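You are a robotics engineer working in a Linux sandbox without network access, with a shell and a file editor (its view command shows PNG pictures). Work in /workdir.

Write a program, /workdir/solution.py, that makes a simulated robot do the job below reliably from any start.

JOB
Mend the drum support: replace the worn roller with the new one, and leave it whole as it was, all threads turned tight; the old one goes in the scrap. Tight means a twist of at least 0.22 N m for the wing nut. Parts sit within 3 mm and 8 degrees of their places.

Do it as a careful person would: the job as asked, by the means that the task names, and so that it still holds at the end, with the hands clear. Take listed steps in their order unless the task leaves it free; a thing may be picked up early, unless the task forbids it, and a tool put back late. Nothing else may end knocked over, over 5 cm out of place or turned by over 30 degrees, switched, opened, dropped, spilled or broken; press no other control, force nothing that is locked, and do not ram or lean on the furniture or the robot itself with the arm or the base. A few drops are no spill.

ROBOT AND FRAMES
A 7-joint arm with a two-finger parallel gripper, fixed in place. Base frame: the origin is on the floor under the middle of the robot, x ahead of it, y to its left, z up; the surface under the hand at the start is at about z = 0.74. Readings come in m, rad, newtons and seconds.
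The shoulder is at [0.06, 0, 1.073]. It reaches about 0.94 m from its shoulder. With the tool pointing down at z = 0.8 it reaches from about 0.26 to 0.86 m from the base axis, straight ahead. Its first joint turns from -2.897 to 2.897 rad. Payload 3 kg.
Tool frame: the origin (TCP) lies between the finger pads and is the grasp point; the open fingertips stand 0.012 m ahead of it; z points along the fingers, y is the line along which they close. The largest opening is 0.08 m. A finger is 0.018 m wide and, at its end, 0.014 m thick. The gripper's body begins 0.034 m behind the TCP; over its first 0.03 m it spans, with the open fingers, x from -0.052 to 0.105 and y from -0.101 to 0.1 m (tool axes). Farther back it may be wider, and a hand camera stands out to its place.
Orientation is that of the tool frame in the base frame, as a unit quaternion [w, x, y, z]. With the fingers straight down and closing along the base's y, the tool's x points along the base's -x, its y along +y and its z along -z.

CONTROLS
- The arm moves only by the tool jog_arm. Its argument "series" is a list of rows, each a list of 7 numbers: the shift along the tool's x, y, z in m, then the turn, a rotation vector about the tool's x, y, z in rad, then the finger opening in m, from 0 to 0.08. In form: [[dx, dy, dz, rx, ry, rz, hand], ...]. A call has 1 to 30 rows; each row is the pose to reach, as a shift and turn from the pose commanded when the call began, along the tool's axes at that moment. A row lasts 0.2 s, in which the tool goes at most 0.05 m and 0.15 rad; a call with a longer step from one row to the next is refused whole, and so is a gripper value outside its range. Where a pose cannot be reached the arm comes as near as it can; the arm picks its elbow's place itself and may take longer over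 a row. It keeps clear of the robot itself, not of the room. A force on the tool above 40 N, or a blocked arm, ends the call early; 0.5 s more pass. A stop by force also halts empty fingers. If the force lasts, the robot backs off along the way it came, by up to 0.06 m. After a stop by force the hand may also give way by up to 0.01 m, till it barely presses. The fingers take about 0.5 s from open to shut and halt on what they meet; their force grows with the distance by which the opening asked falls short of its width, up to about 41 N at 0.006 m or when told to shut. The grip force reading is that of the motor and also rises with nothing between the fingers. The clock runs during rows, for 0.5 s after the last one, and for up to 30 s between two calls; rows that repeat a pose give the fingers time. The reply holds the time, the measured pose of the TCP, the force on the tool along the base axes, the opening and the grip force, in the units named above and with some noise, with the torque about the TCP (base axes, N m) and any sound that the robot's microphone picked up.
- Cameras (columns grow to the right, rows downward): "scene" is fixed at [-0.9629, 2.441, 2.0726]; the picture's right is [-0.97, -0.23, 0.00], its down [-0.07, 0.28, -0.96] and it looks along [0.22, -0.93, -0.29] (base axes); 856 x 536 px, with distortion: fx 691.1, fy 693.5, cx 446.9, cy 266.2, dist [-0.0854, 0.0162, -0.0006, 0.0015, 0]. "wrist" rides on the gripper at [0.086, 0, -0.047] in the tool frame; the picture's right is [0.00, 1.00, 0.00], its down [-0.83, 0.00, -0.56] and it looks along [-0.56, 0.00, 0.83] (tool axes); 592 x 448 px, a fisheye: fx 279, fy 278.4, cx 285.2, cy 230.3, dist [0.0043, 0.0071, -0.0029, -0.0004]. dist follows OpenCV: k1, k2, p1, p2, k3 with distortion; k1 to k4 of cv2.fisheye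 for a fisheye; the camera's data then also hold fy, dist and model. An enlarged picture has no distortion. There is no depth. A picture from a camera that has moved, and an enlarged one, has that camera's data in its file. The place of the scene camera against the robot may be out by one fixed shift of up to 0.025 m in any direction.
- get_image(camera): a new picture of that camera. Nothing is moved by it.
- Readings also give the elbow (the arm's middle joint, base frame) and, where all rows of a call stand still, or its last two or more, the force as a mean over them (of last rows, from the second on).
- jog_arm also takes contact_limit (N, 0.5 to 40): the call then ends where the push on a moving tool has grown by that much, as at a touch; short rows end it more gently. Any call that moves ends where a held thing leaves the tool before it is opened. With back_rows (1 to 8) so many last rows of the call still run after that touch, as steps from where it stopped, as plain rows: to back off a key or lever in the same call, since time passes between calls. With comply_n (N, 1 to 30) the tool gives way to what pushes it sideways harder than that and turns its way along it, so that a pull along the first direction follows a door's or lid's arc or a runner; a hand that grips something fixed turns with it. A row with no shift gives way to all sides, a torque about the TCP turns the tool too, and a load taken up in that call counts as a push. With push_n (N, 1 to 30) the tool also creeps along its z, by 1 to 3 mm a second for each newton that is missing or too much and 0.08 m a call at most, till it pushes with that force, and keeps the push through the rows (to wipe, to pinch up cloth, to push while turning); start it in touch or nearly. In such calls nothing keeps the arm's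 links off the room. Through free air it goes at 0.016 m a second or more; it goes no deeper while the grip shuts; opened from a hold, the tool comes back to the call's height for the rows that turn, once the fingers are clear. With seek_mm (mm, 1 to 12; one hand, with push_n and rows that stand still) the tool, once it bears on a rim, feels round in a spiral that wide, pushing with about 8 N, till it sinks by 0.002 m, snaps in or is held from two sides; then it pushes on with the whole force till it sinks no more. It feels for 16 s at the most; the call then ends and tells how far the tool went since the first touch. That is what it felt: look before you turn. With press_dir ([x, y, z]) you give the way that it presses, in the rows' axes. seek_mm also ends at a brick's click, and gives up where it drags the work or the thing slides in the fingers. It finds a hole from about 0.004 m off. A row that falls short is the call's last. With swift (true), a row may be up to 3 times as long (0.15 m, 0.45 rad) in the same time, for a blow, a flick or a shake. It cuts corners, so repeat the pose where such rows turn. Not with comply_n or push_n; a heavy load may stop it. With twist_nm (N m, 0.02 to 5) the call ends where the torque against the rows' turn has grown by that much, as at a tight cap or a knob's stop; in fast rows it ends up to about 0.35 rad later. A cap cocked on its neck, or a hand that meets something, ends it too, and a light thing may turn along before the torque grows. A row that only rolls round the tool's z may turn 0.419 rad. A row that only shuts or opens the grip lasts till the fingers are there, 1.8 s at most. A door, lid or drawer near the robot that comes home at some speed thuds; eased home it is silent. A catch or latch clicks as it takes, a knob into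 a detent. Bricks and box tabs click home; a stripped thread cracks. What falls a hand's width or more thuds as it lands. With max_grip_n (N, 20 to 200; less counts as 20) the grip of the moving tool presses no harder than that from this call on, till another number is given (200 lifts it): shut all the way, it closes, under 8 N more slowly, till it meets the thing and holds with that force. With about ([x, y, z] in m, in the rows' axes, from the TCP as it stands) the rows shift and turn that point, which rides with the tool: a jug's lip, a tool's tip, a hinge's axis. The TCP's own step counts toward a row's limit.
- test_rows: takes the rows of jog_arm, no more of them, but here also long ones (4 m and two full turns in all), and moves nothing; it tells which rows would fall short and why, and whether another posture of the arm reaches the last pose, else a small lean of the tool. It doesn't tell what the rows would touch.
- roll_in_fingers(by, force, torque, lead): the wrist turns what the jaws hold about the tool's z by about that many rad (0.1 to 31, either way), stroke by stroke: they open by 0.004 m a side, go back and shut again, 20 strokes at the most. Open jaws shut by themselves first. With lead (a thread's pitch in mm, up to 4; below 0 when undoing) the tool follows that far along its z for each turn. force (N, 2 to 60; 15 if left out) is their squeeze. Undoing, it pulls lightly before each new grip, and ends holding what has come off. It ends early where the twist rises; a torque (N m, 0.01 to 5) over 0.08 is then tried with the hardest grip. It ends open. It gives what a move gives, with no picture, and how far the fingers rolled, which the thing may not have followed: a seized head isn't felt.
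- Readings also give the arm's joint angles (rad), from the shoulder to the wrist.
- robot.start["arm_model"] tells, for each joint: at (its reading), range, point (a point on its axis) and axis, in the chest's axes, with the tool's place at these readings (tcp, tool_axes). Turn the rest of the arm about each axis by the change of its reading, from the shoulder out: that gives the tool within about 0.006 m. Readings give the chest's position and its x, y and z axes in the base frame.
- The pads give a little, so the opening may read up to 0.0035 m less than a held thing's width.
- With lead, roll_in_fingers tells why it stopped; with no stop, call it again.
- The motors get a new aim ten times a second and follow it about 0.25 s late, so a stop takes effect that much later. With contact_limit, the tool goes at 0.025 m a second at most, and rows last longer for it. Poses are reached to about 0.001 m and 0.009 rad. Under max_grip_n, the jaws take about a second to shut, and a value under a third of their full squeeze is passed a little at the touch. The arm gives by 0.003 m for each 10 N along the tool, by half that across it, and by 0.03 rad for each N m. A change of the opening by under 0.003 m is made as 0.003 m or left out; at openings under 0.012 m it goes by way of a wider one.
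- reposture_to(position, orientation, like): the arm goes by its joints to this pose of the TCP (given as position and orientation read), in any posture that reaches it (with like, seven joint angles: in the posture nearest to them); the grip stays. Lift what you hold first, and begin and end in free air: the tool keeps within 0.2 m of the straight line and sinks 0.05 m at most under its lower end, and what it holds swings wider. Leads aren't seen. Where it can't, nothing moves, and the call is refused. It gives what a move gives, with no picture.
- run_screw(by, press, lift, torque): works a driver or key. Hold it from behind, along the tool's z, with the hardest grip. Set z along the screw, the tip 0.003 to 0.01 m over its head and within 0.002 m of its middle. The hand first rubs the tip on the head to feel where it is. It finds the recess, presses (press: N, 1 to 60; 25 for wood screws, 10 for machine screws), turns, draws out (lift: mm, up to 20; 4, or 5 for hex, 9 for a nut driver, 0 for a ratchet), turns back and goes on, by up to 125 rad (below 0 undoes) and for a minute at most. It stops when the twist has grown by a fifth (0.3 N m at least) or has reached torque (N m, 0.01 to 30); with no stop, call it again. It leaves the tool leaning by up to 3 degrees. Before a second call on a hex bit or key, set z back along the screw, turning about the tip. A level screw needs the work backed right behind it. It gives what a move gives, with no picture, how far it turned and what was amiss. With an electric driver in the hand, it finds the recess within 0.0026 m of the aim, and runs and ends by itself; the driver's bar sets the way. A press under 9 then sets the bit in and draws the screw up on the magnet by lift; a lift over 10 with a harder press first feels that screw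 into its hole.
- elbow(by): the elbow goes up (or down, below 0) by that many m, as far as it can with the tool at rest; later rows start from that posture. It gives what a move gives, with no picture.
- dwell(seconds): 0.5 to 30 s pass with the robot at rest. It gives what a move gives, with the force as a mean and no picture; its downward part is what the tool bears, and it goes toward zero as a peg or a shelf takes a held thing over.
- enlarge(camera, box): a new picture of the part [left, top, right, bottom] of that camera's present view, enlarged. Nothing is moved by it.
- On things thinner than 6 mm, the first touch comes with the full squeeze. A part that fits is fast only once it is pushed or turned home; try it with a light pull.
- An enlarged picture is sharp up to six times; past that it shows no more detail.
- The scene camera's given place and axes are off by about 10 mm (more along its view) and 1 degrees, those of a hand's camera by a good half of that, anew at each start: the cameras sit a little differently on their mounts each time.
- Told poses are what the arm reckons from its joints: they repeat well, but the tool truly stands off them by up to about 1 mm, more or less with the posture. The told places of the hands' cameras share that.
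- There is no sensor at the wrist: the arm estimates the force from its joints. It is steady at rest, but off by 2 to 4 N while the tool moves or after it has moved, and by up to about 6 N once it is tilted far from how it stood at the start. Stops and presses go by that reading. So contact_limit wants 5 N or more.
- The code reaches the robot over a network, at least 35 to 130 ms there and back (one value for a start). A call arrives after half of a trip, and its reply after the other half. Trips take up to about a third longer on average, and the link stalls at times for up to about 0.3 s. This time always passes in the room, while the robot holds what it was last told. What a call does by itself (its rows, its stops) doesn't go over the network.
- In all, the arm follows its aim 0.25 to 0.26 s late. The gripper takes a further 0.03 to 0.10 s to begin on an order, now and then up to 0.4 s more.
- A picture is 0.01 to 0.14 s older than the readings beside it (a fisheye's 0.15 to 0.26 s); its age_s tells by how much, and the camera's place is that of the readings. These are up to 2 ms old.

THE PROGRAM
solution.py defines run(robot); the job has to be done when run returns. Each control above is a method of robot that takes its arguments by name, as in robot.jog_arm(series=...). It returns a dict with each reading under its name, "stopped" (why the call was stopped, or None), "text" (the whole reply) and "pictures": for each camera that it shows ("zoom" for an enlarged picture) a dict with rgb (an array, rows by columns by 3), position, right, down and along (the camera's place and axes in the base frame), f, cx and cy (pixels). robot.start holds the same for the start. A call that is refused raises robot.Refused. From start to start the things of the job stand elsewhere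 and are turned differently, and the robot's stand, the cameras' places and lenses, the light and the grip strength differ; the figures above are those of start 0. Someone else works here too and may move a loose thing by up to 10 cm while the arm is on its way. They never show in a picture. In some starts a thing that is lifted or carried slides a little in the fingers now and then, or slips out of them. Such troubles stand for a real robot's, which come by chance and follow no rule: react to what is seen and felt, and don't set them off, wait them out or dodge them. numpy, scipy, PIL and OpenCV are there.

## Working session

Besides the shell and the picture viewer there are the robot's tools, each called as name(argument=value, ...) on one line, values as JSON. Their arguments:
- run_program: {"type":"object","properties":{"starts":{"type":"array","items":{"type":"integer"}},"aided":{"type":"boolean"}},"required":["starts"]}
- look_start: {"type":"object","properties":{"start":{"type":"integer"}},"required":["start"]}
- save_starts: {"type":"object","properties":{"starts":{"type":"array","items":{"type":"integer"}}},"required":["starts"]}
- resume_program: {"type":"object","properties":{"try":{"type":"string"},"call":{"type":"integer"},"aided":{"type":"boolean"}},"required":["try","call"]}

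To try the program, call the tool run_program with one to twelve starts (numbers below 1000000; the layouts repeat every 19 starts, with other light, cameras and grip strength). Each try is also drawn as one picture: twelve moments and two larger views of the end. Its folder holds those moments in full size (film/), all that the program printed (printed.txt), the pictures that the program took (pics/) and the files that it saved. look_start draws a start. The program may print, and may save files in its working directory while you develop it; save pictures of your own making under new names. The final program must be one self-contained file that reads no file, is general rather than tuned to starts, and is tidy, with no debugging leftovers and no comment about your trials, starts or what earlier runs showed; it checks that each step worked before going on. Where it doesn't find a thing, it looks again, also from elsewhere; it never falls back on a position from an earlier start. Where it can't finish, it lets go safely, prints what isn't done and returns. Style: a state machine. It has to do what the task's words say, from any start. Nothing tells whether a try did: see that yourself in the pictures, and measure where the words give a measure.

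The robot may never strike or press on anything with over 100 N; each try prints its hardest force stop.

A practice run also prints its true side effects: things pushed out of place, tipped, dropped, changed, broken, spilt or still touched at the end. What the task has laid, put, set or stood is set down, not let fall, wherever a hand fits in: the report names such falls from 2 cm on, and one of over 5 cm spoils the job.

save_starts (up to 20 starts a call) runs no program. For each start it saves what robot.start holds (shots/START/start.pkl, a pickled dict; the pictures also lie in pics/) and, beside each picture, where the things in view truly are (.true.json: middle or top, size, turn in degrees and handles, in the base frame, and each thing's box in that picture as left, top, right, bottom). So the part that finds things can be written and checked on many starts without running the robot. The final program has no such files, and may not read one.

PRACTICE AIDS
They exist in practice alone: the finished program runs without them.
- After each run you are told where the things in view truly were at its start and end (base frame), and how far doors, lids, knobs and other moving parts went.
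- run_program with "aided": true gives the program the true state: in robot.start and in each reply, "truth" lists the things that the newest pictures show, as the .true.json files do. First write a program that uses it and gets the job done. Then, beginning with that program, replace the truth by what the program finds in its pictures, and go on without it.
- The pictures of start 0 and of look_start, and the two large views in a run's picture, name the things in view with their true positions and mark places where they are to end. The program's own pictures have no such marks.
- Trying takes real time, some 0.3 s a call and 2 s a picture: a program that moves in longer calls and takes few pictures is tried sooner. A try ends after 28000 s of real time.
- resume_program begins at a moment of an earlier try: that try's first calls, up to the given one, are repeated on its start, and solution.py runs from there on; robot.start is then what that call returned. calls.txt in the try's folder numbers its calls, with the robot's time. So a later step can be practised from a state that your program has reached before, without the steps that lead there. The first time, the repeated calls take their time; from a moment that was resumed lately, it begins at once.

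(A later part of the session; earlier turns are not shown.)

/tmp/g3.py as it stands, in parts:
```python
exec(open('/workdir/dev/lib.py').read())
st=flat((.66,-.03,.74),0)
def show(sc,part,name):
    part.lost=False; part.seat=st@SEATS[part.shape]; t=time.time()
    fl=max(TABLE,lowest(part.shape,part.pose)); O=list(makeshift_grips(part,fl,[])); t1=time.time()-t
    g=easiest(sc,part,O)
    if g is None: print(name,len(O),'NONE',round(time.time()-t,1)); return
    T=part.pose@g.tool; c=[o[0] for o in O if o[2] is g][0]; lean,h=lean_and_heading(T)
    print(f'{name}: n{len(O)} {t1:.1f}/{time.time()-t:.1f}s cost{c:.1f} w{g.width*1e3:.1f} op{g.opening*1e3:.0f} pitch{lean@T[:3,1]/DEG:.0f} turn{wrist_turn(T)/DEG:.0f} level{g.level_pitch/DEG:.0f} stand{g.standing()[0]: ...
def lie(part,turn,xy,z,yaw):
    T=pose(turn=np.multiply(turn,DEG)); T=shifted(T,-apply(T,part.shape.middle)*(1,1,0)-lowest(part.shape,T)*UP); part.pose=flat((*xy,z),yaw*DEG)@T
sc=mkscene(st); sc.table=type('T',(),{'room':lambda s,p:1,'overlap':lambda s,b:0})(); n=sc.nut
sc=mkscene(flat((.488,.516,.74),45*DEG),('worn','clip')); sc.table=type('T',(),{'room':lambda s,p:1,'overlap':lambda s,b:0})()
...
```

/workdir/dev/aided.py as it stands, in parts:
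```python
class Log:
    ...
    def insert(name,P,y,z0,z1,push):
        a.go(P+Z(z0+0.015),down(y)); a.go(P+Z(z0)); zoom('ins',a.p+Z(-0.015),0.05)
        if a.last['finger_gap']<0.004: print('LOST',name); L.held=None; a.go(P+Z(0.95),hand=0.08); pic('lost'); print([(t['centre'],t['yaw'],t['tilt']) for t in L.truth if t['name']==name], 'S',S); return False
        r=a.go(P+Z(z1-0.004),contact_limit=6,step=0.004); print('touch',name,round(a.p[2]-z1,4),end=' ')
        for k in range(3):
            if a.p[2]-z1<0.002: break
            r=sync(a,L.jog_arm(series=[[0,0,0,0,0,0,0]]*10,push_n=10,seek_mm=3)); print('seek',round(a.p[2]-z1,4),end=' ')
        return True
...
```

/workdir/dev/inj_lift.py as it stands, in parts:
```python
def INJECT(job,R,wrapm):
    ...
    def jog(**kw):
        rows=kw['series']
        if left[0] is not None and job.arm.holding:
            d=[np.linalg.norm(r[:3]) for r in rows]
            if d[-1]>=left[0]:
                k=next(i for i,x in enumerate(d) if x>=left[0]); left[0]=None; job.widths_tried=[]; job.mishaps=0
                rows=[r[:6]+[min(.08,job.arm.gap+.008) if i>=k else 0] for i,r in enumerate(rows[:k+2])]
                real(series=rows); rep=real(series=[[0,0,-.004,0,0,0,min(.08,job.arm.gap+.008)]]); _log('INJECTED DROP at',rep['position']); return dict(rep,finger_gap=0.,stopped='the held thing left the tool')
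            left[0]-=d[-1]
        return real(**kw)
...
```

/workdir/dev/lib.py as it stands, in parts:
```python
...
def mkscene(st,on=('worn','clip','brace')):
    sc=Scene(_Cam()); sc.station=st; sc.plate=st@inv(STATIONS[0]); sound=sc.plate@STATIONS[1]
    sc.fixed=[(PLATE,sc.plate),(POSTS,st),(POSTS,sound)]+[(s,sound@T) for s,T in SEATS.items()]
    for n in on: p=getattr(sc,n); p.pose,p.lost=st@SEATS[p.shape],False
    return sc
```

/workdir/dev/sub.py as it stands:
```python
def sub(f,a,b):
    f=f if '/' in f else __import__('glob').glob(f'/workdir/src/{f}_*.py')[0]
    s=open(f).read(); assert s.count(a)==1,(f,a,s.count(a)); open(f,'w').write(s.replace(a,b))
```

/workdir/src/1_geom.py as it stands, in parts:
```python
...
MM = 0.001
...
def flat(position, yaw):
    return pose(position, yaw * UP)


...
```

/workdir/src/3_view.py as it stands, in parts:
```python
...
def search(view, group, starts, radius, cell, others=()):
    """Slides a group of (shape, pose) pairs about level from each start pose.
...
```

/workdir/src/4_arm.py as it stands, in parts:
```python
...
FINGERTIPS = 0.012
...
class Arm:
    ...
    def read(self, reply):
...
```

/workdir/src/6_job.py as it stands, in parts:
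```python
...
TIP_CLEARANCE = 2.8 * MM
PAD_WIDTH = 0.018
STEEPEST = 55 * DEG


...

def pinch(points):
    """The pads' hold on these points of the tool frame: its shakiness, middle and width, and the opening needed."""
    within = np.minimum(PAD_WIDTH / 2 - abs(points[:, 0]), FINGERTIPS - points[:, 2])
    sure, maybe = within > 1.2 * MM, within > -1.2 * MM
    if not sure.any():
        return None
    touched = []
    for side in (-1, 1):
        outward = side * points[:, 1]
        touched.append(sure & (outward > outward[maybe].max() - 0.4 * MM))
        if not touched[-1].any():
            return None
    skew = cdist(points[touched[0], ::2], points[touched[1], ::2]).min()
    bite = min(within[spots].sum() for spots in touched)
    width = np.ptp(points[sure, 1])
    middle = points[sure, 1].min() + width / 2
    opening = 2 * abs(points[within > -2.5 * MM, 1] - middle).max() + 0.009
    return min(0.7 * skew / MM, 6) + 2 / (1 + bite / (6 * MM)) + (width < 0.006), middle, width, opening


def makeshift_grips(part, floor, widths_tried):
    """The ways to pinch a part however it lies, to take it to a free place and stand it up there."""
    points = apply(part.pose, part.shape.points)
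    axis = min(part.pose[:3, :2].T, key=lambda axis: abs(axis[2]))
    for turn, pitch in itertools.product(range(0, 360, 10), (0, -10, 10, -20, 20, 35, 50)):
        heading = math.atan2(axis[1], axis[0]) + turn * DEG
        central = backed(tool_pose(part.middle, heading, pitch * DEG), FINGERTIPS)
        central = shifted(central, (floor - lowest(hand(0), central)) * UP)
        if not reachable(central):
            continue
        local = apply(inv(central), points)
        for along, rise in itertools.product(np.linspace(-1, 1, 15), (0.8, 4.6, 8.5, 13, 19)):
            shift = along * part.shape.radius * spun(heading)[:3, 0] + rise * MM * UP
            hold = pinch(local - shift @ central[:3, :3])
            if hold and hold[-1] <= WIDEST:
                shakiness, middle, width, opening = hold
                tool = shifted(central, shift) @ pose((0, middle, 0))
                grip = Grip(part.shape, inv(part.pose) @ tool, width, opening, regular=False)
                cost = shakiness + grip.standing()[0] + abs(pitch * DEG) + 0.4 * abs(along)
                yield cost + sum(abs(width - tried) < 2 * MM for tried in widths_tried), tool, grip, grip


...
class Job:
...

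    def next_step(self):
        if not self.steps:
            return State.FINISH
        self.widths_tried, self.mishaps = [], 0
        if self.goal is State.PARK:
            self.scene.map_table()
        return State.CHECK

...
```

```bash
cd /workdir && cat > dev/sum.py <<'EOF'
#!/usr/bin/env python3
# dev/sum.py run [part]: what followed each mishap; false sightings are only counted
import sys,re
L=open(f'/workdir/runs/{sys.argv[1]}/trace.txt').read().split('\n'); want=sys.argv[2] if len(sys.argv)>2 else ''
on=False; out=[]; bad=[]; part=''; call=''
for l in L:
    m=re.match(r'([a-z_]+)_(\w+) call (\d+)',l)
    if m:
        part,call=m.group(2),m.group(3)
        if m.group(1)=='next_step': on=False
        if on and m.group(1) in('pick','next_step') and bad: out.append(f'   ({len(bad)} other, max {max(bad)})'); bad=[]
    if want not in part: continue
    if 'INJECTED' in l: on=True; out.append(f'DROP {part} call {call} z{l.split()[-1]}'); bad=[]
    elif 'MISHAP' in l and 'INJECTED' not in prev: on=True; out.append(f' {l[7:]} @{call}')
    elif on and 'confirm' in l:
        m=re.search(r'confirm (\S+) .*?\[(.*?)\] yaw(\S+) tilt(\S+) e\[(.*?)\].*ttilt(\S+)',l)
        if m and (max(abs(float(x)) for x in m.group(5).split())<4 or float(m.group(1))>.6): out.append(f'  {m.group(1)} [{" ".join(m.group(2).split())}] y{m.group(3)} t{m.group(4)}/{m.group(6)} e{max(abs(float(x)) for x in m.group(5).split())}'+(f' after {len(bad)} max {max(bad)}' if bad else '')); bad=[]
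        else: bad.append(float(l.split()[1]))
    elif on and l.startswith('  held'): out[-1]+=' |'+l[6:].replace('pitch','p').replace('level','l')
    prev=l
print('\n'.join(out))
EOF
chmod +x dev/sum.py; for s in 20 24 28; do echo == $s; dev/sum.py 022_start$s brace | head -32; done
```

```text
== 20
DROP brace call 277 z0.8323]
  0.41 [0.6269 -0.2361 0.7527] y157 t84.3/90 e0.9 after 1 max 0.0
  0.72 [0.6264 -0.2371 0.7536] y-23 t90.8/90 e0.6 after 16 max 0.28 | 0.0095 False p 0 l 180 gap 0.0092
  0.48 [0.521 -0.1894 0.7528] y113 t88.9/90 e0.6
  0.71 [0.5212 -0.1893 0.753] y-67 t89.1/90 e0.7
 the fingers have not closed on it properly @489
  0.67 [0.5111 -0.1807 0.7525] y-67 t89.0/90 e0.5
 the fingers have not closed on it properly @504
  0.76 [0.5247 -0.143 0.7456] y129 t0.5/0 e0.6 after 1 max 0.0 | 0.026 True p 0 l 0 gap 0.0249
  0.89 [0.5202 -0.1903 0.7455] y-22 t0.5/0 e0.5
DROP brace call 907 z0.8328]
  0.6 [0.6903 -0.2111 0.7485] y53 t174.9/175 e0.5 after 1 max 0.0
  0.59 [0.69 -0.211 0.7482] y-126 t174.5/175 e0.2 after 6 max 0.29
  0.56 [0.6904 -0.2108 0.748] y53 t174.8/175 e0.4 after 3 max 0.31
  0.6 [0.6904 -0.2108 0.7482] y53 t174.9/175 e0.4 after 1 max 0.21
  0.6 [0.6902 -0.211 0.7482] y53 t174.8/175 e0.2 after 1 max 0.47
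   (16 other, max 0.35) | 0.0265 False p 50 l -133 gap 0.0253
  0.82 [0.4863 -0.2031 0.7451] y20 t0.6/0 e0.3 | 0.026 True p 0 l 0 gap 0.0252
  0.8 [0.6851 -0.1305 0.7952] y0 t0.3/0 e0.5
== 24
DROP brace call 255 z0.8331]
   (27 other, max 0.58) | 0.0276 False p 35 l -146 gap 0.0256
 the arm has met something @536
 it has slipped out of the fingers @537
  0.79 [0.6349 -0.1299 0.7947] y180 t0.5/0 e0.3 after 11 max 0.48 | 0.026 True p 0 l 0 gap 0.0248
  0.61 [0.4705 -0.0292 0.7463] y-4 t0.2/0 e1.3
DROP brace call 1043 z0.8323]
   (27 other, max 0.49)
 the fingers have landed on something @1325
  0.62 [0.6316 -0.1176 0.7854] y-3 t88.3/40 e17.6 after 15 max 0.52
   (15 other, max 0.48)
 the fingers have landed on something @1649
  0.64 [0.6347 -0.1312 0.7965] y-10 t125.3/21 e6.5
 it is not where it was @1667
  0.82 [0.6374 -0.1247 0.8024] y170 t20.8/21 e0.6 after 14 max 0.47 | 0.0276 False p 0 l -14 gap 0.0266
 the arm has met something @1818
  0.7 [0.4662 -0.0288 0.7461] y176 t0.4/0 e1.1 | 0.026 True p 0 l 0 gap 0.0252
  0.83 [0.6356 -0.1298 0.7947] y0 t0.5/0 e0.4
== 28
DROP brace call 259 z0.8331]
  0.88 [0.6104 0.4269 0.7949] y-135 t0.4/0 e1.1 | 0.026 True p 0 l 0 gap 0.025
  0.9 [0.4328 0.3889 0.7454] y-134 t0.8/0 e1.2
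 it is not where it was @556
  0.9 [0.3906 0.4292 0.7448] y-131 t0.2/0 e0.8 after 1 max 0.0 | 0.026 True p 0 l 0 gap 0.0253
DROP brace call 591 z0.8316]
  0.63 [0.6078 0.4248 0.7949] y44 t179.1/0 e3.2 after 4 max 0.44
  0.64 [0.6079 0.4249 0.7948] y44 t179.2/0 e3.1
  0.66 [0.6106 0.4272 0.7948] y44 t179.7/0 e0.8 | 0.026 False p -20 l 160 gap 0.0253
 it has slipped out of the fingers @692
  0.82 [0.6001 0.433 0.7876] y72 t22.2/22 e1.0 after 1 max 0.26 | 0.0262 False p 0 l -22 gap 0.0253
 it has slipped out of the fingers @726
  0.84 [0.6014 0.3865 0.7871] y113 t21.9/22 e1.6 after 2 max 0.3 | 0.0261 False p 0 l 22 gap 0.0253
 it has slipped out of the fingers @775
  0.6 [0.6134 0.3982 0.7872] y151 t159.2/23 e1.6 after 11 max 0.37
  0.8 [0.6145 0.3975 0.7871] y-28 t23.5/23 e0.5 | 0.0022 False p 10 l -12 gap 0.001
 it has slipped out of the fingers @905
  0.77 [0.6113 0.3931 0.7872] y139 t21.8/22 e0.9 | 0.026 False p 0 l -22 gap 0.0253
 it has slipped out of the fingers @934
  0.85 [0.5898 0.3851 0.7868] y85 t22.0/22 e1.2 | 0.0261 False p 0 l 22 gap 0.0253
 it has slipped out of the fingers @960
  0.88 [0.581 0.388 0.7868] y59 t22.7/23 e1.0 | 0.0022 False p -20 l 3 gap 0.001
 it has slipped out of the fingers @982
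  0.84 [0.5958 0.3851 0.7873] y-86 t22.5/23 e1.2 after 1 max 0.21 | 0.0022 False p -20 l 2 gap 0.001
 it has slipped out of the fingers @1015
  0.86 [0.6078 0.3894 0.7873] y127 t21.9/22 e1.6 | 0.026 False p 0 l -22 gap 0.0253
 it has slipped out of the fingers @1042
  0.84 [0.5794 0.3889 0.7873] y60 t23.9/24 e1.6 | 0.0284 False p -10 l 11 gap 0.0266
 it has slipped out of the fingers @1069
  0.84 [0.5722 0.3968 0.7868] y33 t23.3/24 e0.8
 the fingers have not closed on it properly @1088
  0.78 [0.5718 0.3976 0.7864] y30 t22.9/23 e1.2 | 0.0261 False p 0 l 23 gap 0.0253
```

```bash
cd /workdir && cat > /tmp/e.py <<'EOF'
import sys,re; sys.path.insert(0,'/workdir/dev')
from sub import sub
s=open('/workdir/src/6_job.py').read()
a=s.index('def pinch'); b=s.index('def makeshift_grips')
s=s[:a]+'''def pinch(points):
    """The pads' hold on these points of the tool frame: its shakiness, middle and width, and the opening needed."""
    within = np.minimum(PAD_WIDTH / 2 - abs(points[:, 0]), FINGERTIPS - points[:, 2])
    sure, maybe = within > 1.2 * MM, within > -1.2 * MM
    if not sure.any():
        return None
    width = np.ptp(points[sure, 1])
    middle = points[sure, 1].min() + width / 2
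    opening = 2 * abs(points[within > -2.5 * MM, 1] - middle).max() + 0.008
    left, right = (sure & (outward > outward[maybe].max() - 0.4 * MM) for outward in (-points[:, 1], points[:, 1]))
    if not (left.any() and right.any()):
        return NO_HOLD + 0.03 / (width + MM), middle, width, opening
    skew = cdist(points[left, ::2], points[right, ::2]).min()
    bite = min(within[left].sum(), within[right].sum())
    return min(0.7 * skew / MM, 6) + 2 / (1 + bite / (6 * MM)) + (width < 0.006), middle, width, opening


'''+s[b:]
s=s.replace('PAD_WIDTH = 0.018\n','PAD_WIDTH = 0.018\nNO_HOLD = 25\n')
open('/workdir/src/6_job.py','w').write(s)
EOF
python3 /tmp/e.py; sed -n '1,12p' dev/g1.py > dev/g3.py; cat >> dev/g3.py <<'EOF'
st=flat((.61,-.03,.74),0); sc=mkscene(st,('worn','clip')); sc.table=type('T',(),{'room':lambda s,p:1,'overlap':lambda s,b:0})(); p=sc.brace
for u,v,yaw in eval(sys.argv[1]):
    lie(p,(0,0,0),(.61+u*MM,-.03+v*MM),.7434,yaw); show(sc,p,f'{u} {v} {yaw}')
EOF
python3 dev/g3.py "(17,46,4),(16,98,-19),(10,70,0),(20,55,20)" > /tmp/o1 & python3 dev/g3.py "(20,-46,0),(25,80,10),(0,50,-20),(15,110,0)"; wait; cat /tmp/o1
```

```text
20 -46 0: n4031 0.7/1.7s cost1.0 w26.0 op34 pitch20 turn7 level20 stand0.0@20 tip4.6 tcp[34.  0. 19.]
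25 80 10: n4037 0.7/11.2s cost25.7 w50.8 op68 pitch0 turn55 level-0 stand0.0@-0 tip4.6 tcp[-16.  -2.  17.]
0 50 -20: n4513 0.8/3.3s cost7.2 w71.3 op79 pitch10 turn57 level10 stand0.0@10 tip4.6 tcp[ 0. 14. 18.]
15 110 0: n4174 0.8/2.6s cost1.8 w26.0 op34 pitch50 turn-8 level50 stand0.0@50 tip4.6 tcp[39.  0. 19.]
17 46 4: n4053 0.7/2.4s cost1.8 w26.0 op34 pitch50 turn2 level50 stand0.0@50 tip4.6 tcp[39. -0. 19.]
16 98 -19: n4542 0.8/16.2s cost26.0 w42.4 op67 pitch20 turn-66 level20 stand0.0@20 tip4.6 tcp[ 5. -0. 19.]
10 70 0: n4157 0.8/2.6s cost1.0 w26.0 op34 pitch-20 turn-4 level-20 stand0.0@-20 tip0.8 tcp[-39.   0.  15.]
20 55 20: n3950 0.8/3.2s cost7.2 w71.3 op79 pitch10 turn116 level10 stand0.0@10 tip4.6 tcp[-0. 14. 18.]
```

```bash
cd /workdir; ls; wc -l src/*.py; cat dev/build.sh
```

```text
dev
pics
runs
shots
solution.py
src
start0
  200 src/1_geom.py
  154 src/2_things.py
  214 src/3_view.py
  280 src/4_arm.py
  269 src/5_scene.py
  506 src/6_job.py
 1623 total
#!/bin/bash
# build.sh            -> final program
# build.sh dev [opts] [extra.py] -> with the development shim
cd /workdir
cat src/[1-9]_*.py > solution.py
if [ "$1" = dev ]; then sed "s/DEVOPTS/$2/" dev/shim.py >> solution.py; [ -n "$3" ] && cat $3 >> solution.py; fi
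python3 -c "import ast;ast.parse(open('solution.py').read())"; wc -l solution.py
```

```bash
cd /workdir; cat src/1_geom.py src/2_things.py
```

```text
"""Replaces the worn roller of the drum support and puts it in the scrap tray.

The hand camera finds things by matching the edges of their known shapes. A state machine moves
one part at a time and looks at it again afterwards; a part that has been moved, has slipped or
has not gone home is found anew and handled again.
"""
import contextlib
import itertools
import math
import time
from dataclasses import dataclass, replace
from enum import Enum, auto
from functools import lru_cache

import cv2
import numpy as np
from scipy.spatial import ConvexHull
from scipy.spatial.distance import cdist
from scipy.spatial.transform import Rotation

MM = 0.001
DEG = math.pi / 180
UP = np.array([0.0, 0.0, 1.0])
TABLE = 0.74


# ---------------------------------------------------------------- poses

def pose(position=(0, 0, 0), turn=(0, 0, 0)):
    """A 4 x 4 pose from a position and a rotation vector."""
    T = np.eye(4)
    T[:3, :3] = cv2.Rodrigues(np.array(turn, float))[0]
    T[:3, 3] = position
    return T


def flat(position, yaw):
    return pose(position, yaw * UP)


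def spun(yaw):
    return pose(turn=yaw * UP)


def inv(T):
    return np.linalg.inv(T)


def apply(T, points):
    return np.asarray(points) @ T[:3, :3].T + T[:3, 3]


def shifted(T, shift):
    return pose(shift) @ T


def turned(T, turn):
    """T turned about its own origin by a rotation vector in the base's axes."""
    return pose(T[:3, 3], turn) @ shifted(T, -T[:3, 3])


def at_height(T, z):
    return shifted(T, (z - T[2, 3]) * UP)


def rotvec(T):
    return Rotation.from_matrix(T[:3, :3]).as_rotvec()


def yaw_of(T):
    return math.atan2(T[1, 0], T[0, 0])


def tilt_of(T):
    return math.acos(np.clip(T[2, 2], -1, 1))


def wrap(angle, period=2 * math.pi):
    return (angle + period / 2) % period - period / 2


def unit(v):
    return v / np.maximum(np.linalg.norm(v, axis=-1, keepdims=True), 1e-12)


def apart(a, b):
    """The level distance between two points."""
    return math.hypot(a[0] - b[0], a[1] - b[1])


def swing(a, b):
    """The least rotation vector that takes the direction a to b."""
    axis = np.cross(a + [0, 1e-9, 0], b)
    return unit(axis) * math.atan2(np.linalg.norm(axis), a @ b)


def levelled(T):
    return turned(T, swing(T[:3, 2], UP))


# ---------------------------------------------------------------- shapes

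def box(x0, x1, y0, y1, z0, z1):
    return [(x, y, z) for x in (x0, x1) for y in (y0, y1) for z in (z0, z1)]


def circle(radius, z, x=0.0, y=0.0, sides=32):
    angles = np.arange(sides) * 2 * math.pi / sides
    return [(x + radius * math.cos(a), y + radius * math.sin(a), z) for a in angles]


def lathe(profile, x=0.0, y=0.0, sides=24):
    return [point for radius, z in profile for point in circle(radius, z, x, y, sides)]


class Shape:
    """Convex solids, and loops on their upper and lower faces, all given in mm.

    Kept are the solids' planes and points along all edges, with the faces that meet there.
    """

    def __init__(self, solids, upper=(), lower=(), spacing=1.0):
        self.corners = np.vstack(solids) * MM
        self.middle = (self.corners.min(0) + self.corners.max(0)) / 2
        self.radius = np.linalg.norm(self.corners - self.middle, axis=1).max()
        self.planes = []
        edges = []
        for points in solids:
            hull = ConvexHull(np.array(points) * MM)
            self.planes.append(np.unique(hull.equations.round(7), axis=0))
            normals = hull.equations[:, :3]
            for i, neighbours in enumerate(hull.neighbors):
                for k, j in enumerate(neighbours):
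                    if j > i and normals[i] @ normals[j] < 0.9999:
                        a, b = hull.points[np.delete(hull.simplices[i], k)]
                        edges.append((a, b, normals[i], normals[j], normals[i] @ normals[j] > 0.95))
        for loops, face in ((upper, UP), (lower, -UP)):
            for loop in loops:
                loop = np.array(loop) * MM
                edges += [(a, b, face, face, False) for a, b in zip(loop, np.roll(loop, 1, 0))]
        rows = []
        for a, b, face1, face2, smooth in edges:
            length = np.linalg.norm(b - a)
            n = max(1, round(length / (spacing * MM) + 0.01))
            rows += [(*(a + (b - a) * (k + 0.5) / n), *(b - a) / length, *face1, *face2, smooth) for k in range(n)]
        rows = np.array(rows)
        self.points, self.tangents, self.face1, self.face2 = np.split(rows[:, :12], 4, axis=1)
        self.smooth = rows[:, 12] > 0

    def hides(self, points, eye):
        """Which of the points lie behind this shape, seen from the eye (all in its own frame)."""
        behind = np.zeros(len(points), bool)
        near = np.linalg.norm(np.cross(unit(points - eye), self.middle - eye), axis=1) < self.radius
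        points = points[near]
        for planes in self.planes if len(points) else ():
            start = points @ planes[:, :3].T + planes[:, 3] + 0.15 * MM
            slope = (eye - points) @ planes[:, :3].T
            crossing = -start / np.where(abs(slope) < 1e-12, 1e-12, slope)
            enter = np.where(slope < 0, crossing, 0).max(1)
            leave = np.where(slope >= 0, crossing, 1).min(1)
            behind[near] |= enter < leave
        return behind

    def outline(self, eye):
        """Indices of the edge points that show from the eye."""
        sight = eye - self.points
        front1, front2 = (self.face1 * sight).sum(1) > 0, (self.face2 * sight).sum(1) > 0
        shown = np.flatnonzero(np.where(self.smooth, front1 != front2, front1 | front2))
        return shown[~self.hides(self.points[shown], eye)]

    def distance(self, points):
        """About how far the points lie outside the shape; below zero inside."""
        return np.min([(points @ p[:, :3].T + p[:, 3]).max(1) for p in self.planes], axis=0)


def clearance(bodies, others):
    """About the least distance between two lists of (shape, pose) pairs; below zero they overlap."""
    least = math.inf
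    for (a, A), (b, B) in itertools.product(bodies, others):
        if np.linalg.norm(apply(A, a.middle) - apply(B, b.middle)) < a.radius + b.radius + 0.03:
            least = min(least, a.distance(apply(inv(A) @ B, b.points[::3])).min(),
                        b.distance(apply(inv(B) @ A, a.points[::3])).min())
    return least


def hidden(points, eye, shapes):
    """Which of the points lie behind any of the (shape, pose) pairs."""
    behind = np.zeros(len(points), bool)
    for shape, T in shapes:
        back = inv(T)
        behind |= shape.hides(apply(back, points), apply(back, eye))
    return behind


def lowest(shape, T):
    return apply(T, shape.corners)[:, 2].min()


def highest(shape, T):
    return apply(T, shape.corners)[:, 2].max()


# ---------------------------------------------------------------- the things of the job

def holed(solids, circles, spacing=1.0):
    """A shape with circles (radius, lower z, upper z, x) on both of its faces."""
    return Shape(solids, [circle(r, top, x) for r, _, top, x in circles],
                 [circle(r, foot, x) for r, foot, _, x in circles], spacing)


WING = [(4.5, 5.9), (15, 11.4), (17.8, 14.4), (17.8, 22.9), (11.8, 22.9), (4.5, 12.7)]
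NUT = holed([lathe([(7.05, 0), (6.05, 12.7)])]
            + [[(x, side * y, z) for y, z in WING for x in (-1.7, 1.7)] for side in (-1, 1)],
            [(3.3, 0, 12.7, 0)])
BRACE = holed([box(-39, 39, -12.6, 12.6, 0, 2.3), box(-36, 36, 11, 13, 0, 9.4), box(-36, 36, -13, -11, 0, 9.4)],
              [(3.6, 0, 2.3, -25), (3.6, 0, 2.3, 25)])
CLIP = holed([[apply(spun(k * 120 * DEG), corner) for k in range(3) for corner in box(18.5, 18.5, -4.7, 4.7, 0, 7.6)]],
             [(6.3, 0, 7.6, 0)])
ROLLER = holed([lathe([(26.1, 2.7), (29.1, 5.8), (29.1, 18.2), (26.1, 21.3)], sides=48),
                lathe([(12.1, 0), (12.1, 24)], sides=32)],
               [(21.05, 2.7, 21.3, 0), (6.3, 0, 24, 0)])
POSTS = Shape([lathe([(6, 3.4), (6, 50)], 50), lathe([(3, 50), (3, 56.6), (1.8, 57.8)], 50),
               lathe([(6, 12), (6, 49), (5, 50)]), lathe([(3, 50), (3, 64.7), (2, 65.7)])])
PLATE = Shape([box(-50, 72, -150, 150, 0, 3.4), box(-51, -48.5, -150, 150, 0, 11), box(71, 73.5, -150, 150, 0, 11)],
              [[(x0, -y, 3.4), (x1, -y, 3.4), (x1, y, 3.4), (x0, y, 3.4)] for x0, x1, y in ((-32.5, 7.5, 35), (-48.4, 70.9, 150))]
              + [circle(4.5, 3.4, x, y, 12) for x in (-36, 59) for y in (-138.5, 138.5)], spacing=2.5)
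TRAY = Shape([box(-64, 64, -64, 64, 0, 4)]
             + [apply(spun(k * 90 * DEG), box(61, 64, -64, 64, 0, 28)) for k in range(4)], spacing=2.5)
TRAY_OUTLINE = Shape([[point for x in (-53, 53) for y in (-53, 53) for point in lathe([(11, 0), (11, 28)], x, y)]],
                     spacing=2)
CAMERA_BOX = Shape([box(30, 112, -22, 22, -100, -38)], spacing=4)

STATIONS = [pose((0, -0.08, 0)), pose((0, 0.08, 0))]
SEATS = {ROLLER: pose((0, 0, 0.012)), CLIP: pose((0, 0, 0.036)),
         BRACE: pose((0.025, 0, 0.05)), NUT: pose((0, 0, 0.053))}


@lru_cache(maxsize=None)
def hand(gap_mm):
    """The gripper's body and fingers in the tool frame."""
    inner = gap_mm / 2
    finger = [box(-9, 9, inner, inner + 14, -10, 12),
              box(-9, 9, inner + 3, inner + 14, -10, -10) + box(-10, 10, inner + 8, inner + 28, -34, -34)]
    fingers = [np.multiply(piece, (1, side, 1)) for piece in finger for side in (-1, 1)]
    return Shape(fingers + [box(-32, 32, -102, 102, -64, -34), box(-52, 40, -60, 60, -200, -60)], spacing=1.5)


def hand_at(tool, opening):
    return [(hand(round(opening / MM)), tool), (CAMERA_BOX, tool)]


FAIR_SHARE = 0.42
GOOD_SHARE = 0.55


def level(degrees):
    return spun(degrees * DEG)[:3, 0]


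@dataclass(frozen=True)
class Hold:
    """Where the fingertips meet on an upright part (mm), the direction they close in and its width there."""
    middle: tuple
    closing: tuple
    width: float


@dataclass(eq=False)
class Thing:
    """A loose thing.

    rests are the ways it can lie flat: a turn from upright, and the yaw after which it looks the same.
    leans are further ones, against something else.
    warmth is the range of how much redder than green it looks.
    sure is the share of its edges that leaves no doubt, wherever it is found.
    """
    name: str
    shape: Shape
    rests: list
    leans: list
    holds: list = ()
    warmth: tuple = (-1, 0.1)
    sure: float = 0.65
    pose: np.ndarray = None
    seat: np.ndarray = None
    lost: bool = True
    fast: bool = True

    @property
    def alone(self):
        return [(TRAY_OUTLINE if self.shape is TRAY else self.shape, np.eye(4))]

    @property
    def middle(self):
        return apply(self.pose, self.shape.middle)

    @property
    def enough(self):
        return self.sure if self.lost else min(self.sure, GOOD_SHARE)

    def yaws(self, period):
        """Steps through a period, fine enough for a search."""
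        return np.arange(0, period, min(0.2, 0.0045 / self.shape.radius))

    def resting(self, place, levels, tumbled=False):
        """Every way it could lie at this place on each of these levels: flat, or also leaning on something."""
        poses = []
        for height, (turn, period) in itertools.product(levels, self.rests + (self.leans if tumbled else [])):
            T = pose(turn=np.multiply(turn, DEG))
            T = shifted(T, -apply(T, self.shape.middle) * (1, 1, 0) - lowest(self.shape, T) * UP)
            poses += [flat((*place[:2], height), yaw) @ T for yaw in self.yaws(period * DEG)]
        return poses

    def seats(self):
        """The part's pose on the shaft, followed by the turned ones that look the same."""
        return [self.seat @ spun(turn * DEG) for turn in range(0, 360, max(15, self.rests[0][1]))]

    def like(self, T, other):
        """Of the poses that look the same as T, the one turned least from the other."""
        period = self.rests[0][1] * DEG
        turn = yaw_of(inv(T) @ other)
        return T @ spun(turn - wrap(turn, period))


def leaning(tilts, period, step=16):
    """Rests that are tilted by each of these angles, about level axes spread over the period."""
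    return [(tilt * level(axis), 360) for tilt in tilts
            for axis in np.linspace(0, period, max(1, round(period * math.sin(tilt * DEG) / step)), endpoint=False)]


def roller(name, warmth):
    return Thing(name, ROLLER, [((0, 0, 0), 1), ((90, 0, 0), 180)], leaning(range(10, 90, 12), 0),
                 [Hold((0, 0, 13), level(angle), 0.058) for angle in range(0, 180, 15)], warmth)


def clip():
    return Thing("clip", CLIP, [((0, 0, 0), 120), ((0, -90, 0), 180)], leaning(range(15, 91, 15), 120),
                 [Hold(2.6 * level(angle) + 3 * UP, level(angle), 0.032) for angle in (0, 120, 240)])


def brace():
    return Thing("brace", BRACE, [((0, 0, 0), 180), ((180, 0, 0), 180), ((90, 0, 0), 360)],
                 leaning((12, 24, 38, 54, 72, 150, 166), 180, 20),
                 [Hold((x, 0, 3), level(90), 0.026) for x in (0, -15, 15, -28, 28)])


def wing_nut():
    return Thing("wing nut", NUT, [((0, 0, 0), 180), ((0, 94, 0), 360)],
                 leaning(range(20, 181, 16), 180),
                 [Hold((0, 0, 6), level(0), 0.013)])


def scrap_tray():
    return Thing("scrap tray", TRAY, [((0, 0, 0), 90)], [], warmth=(0.25, 1), sure=FAIR_SHARE)
```

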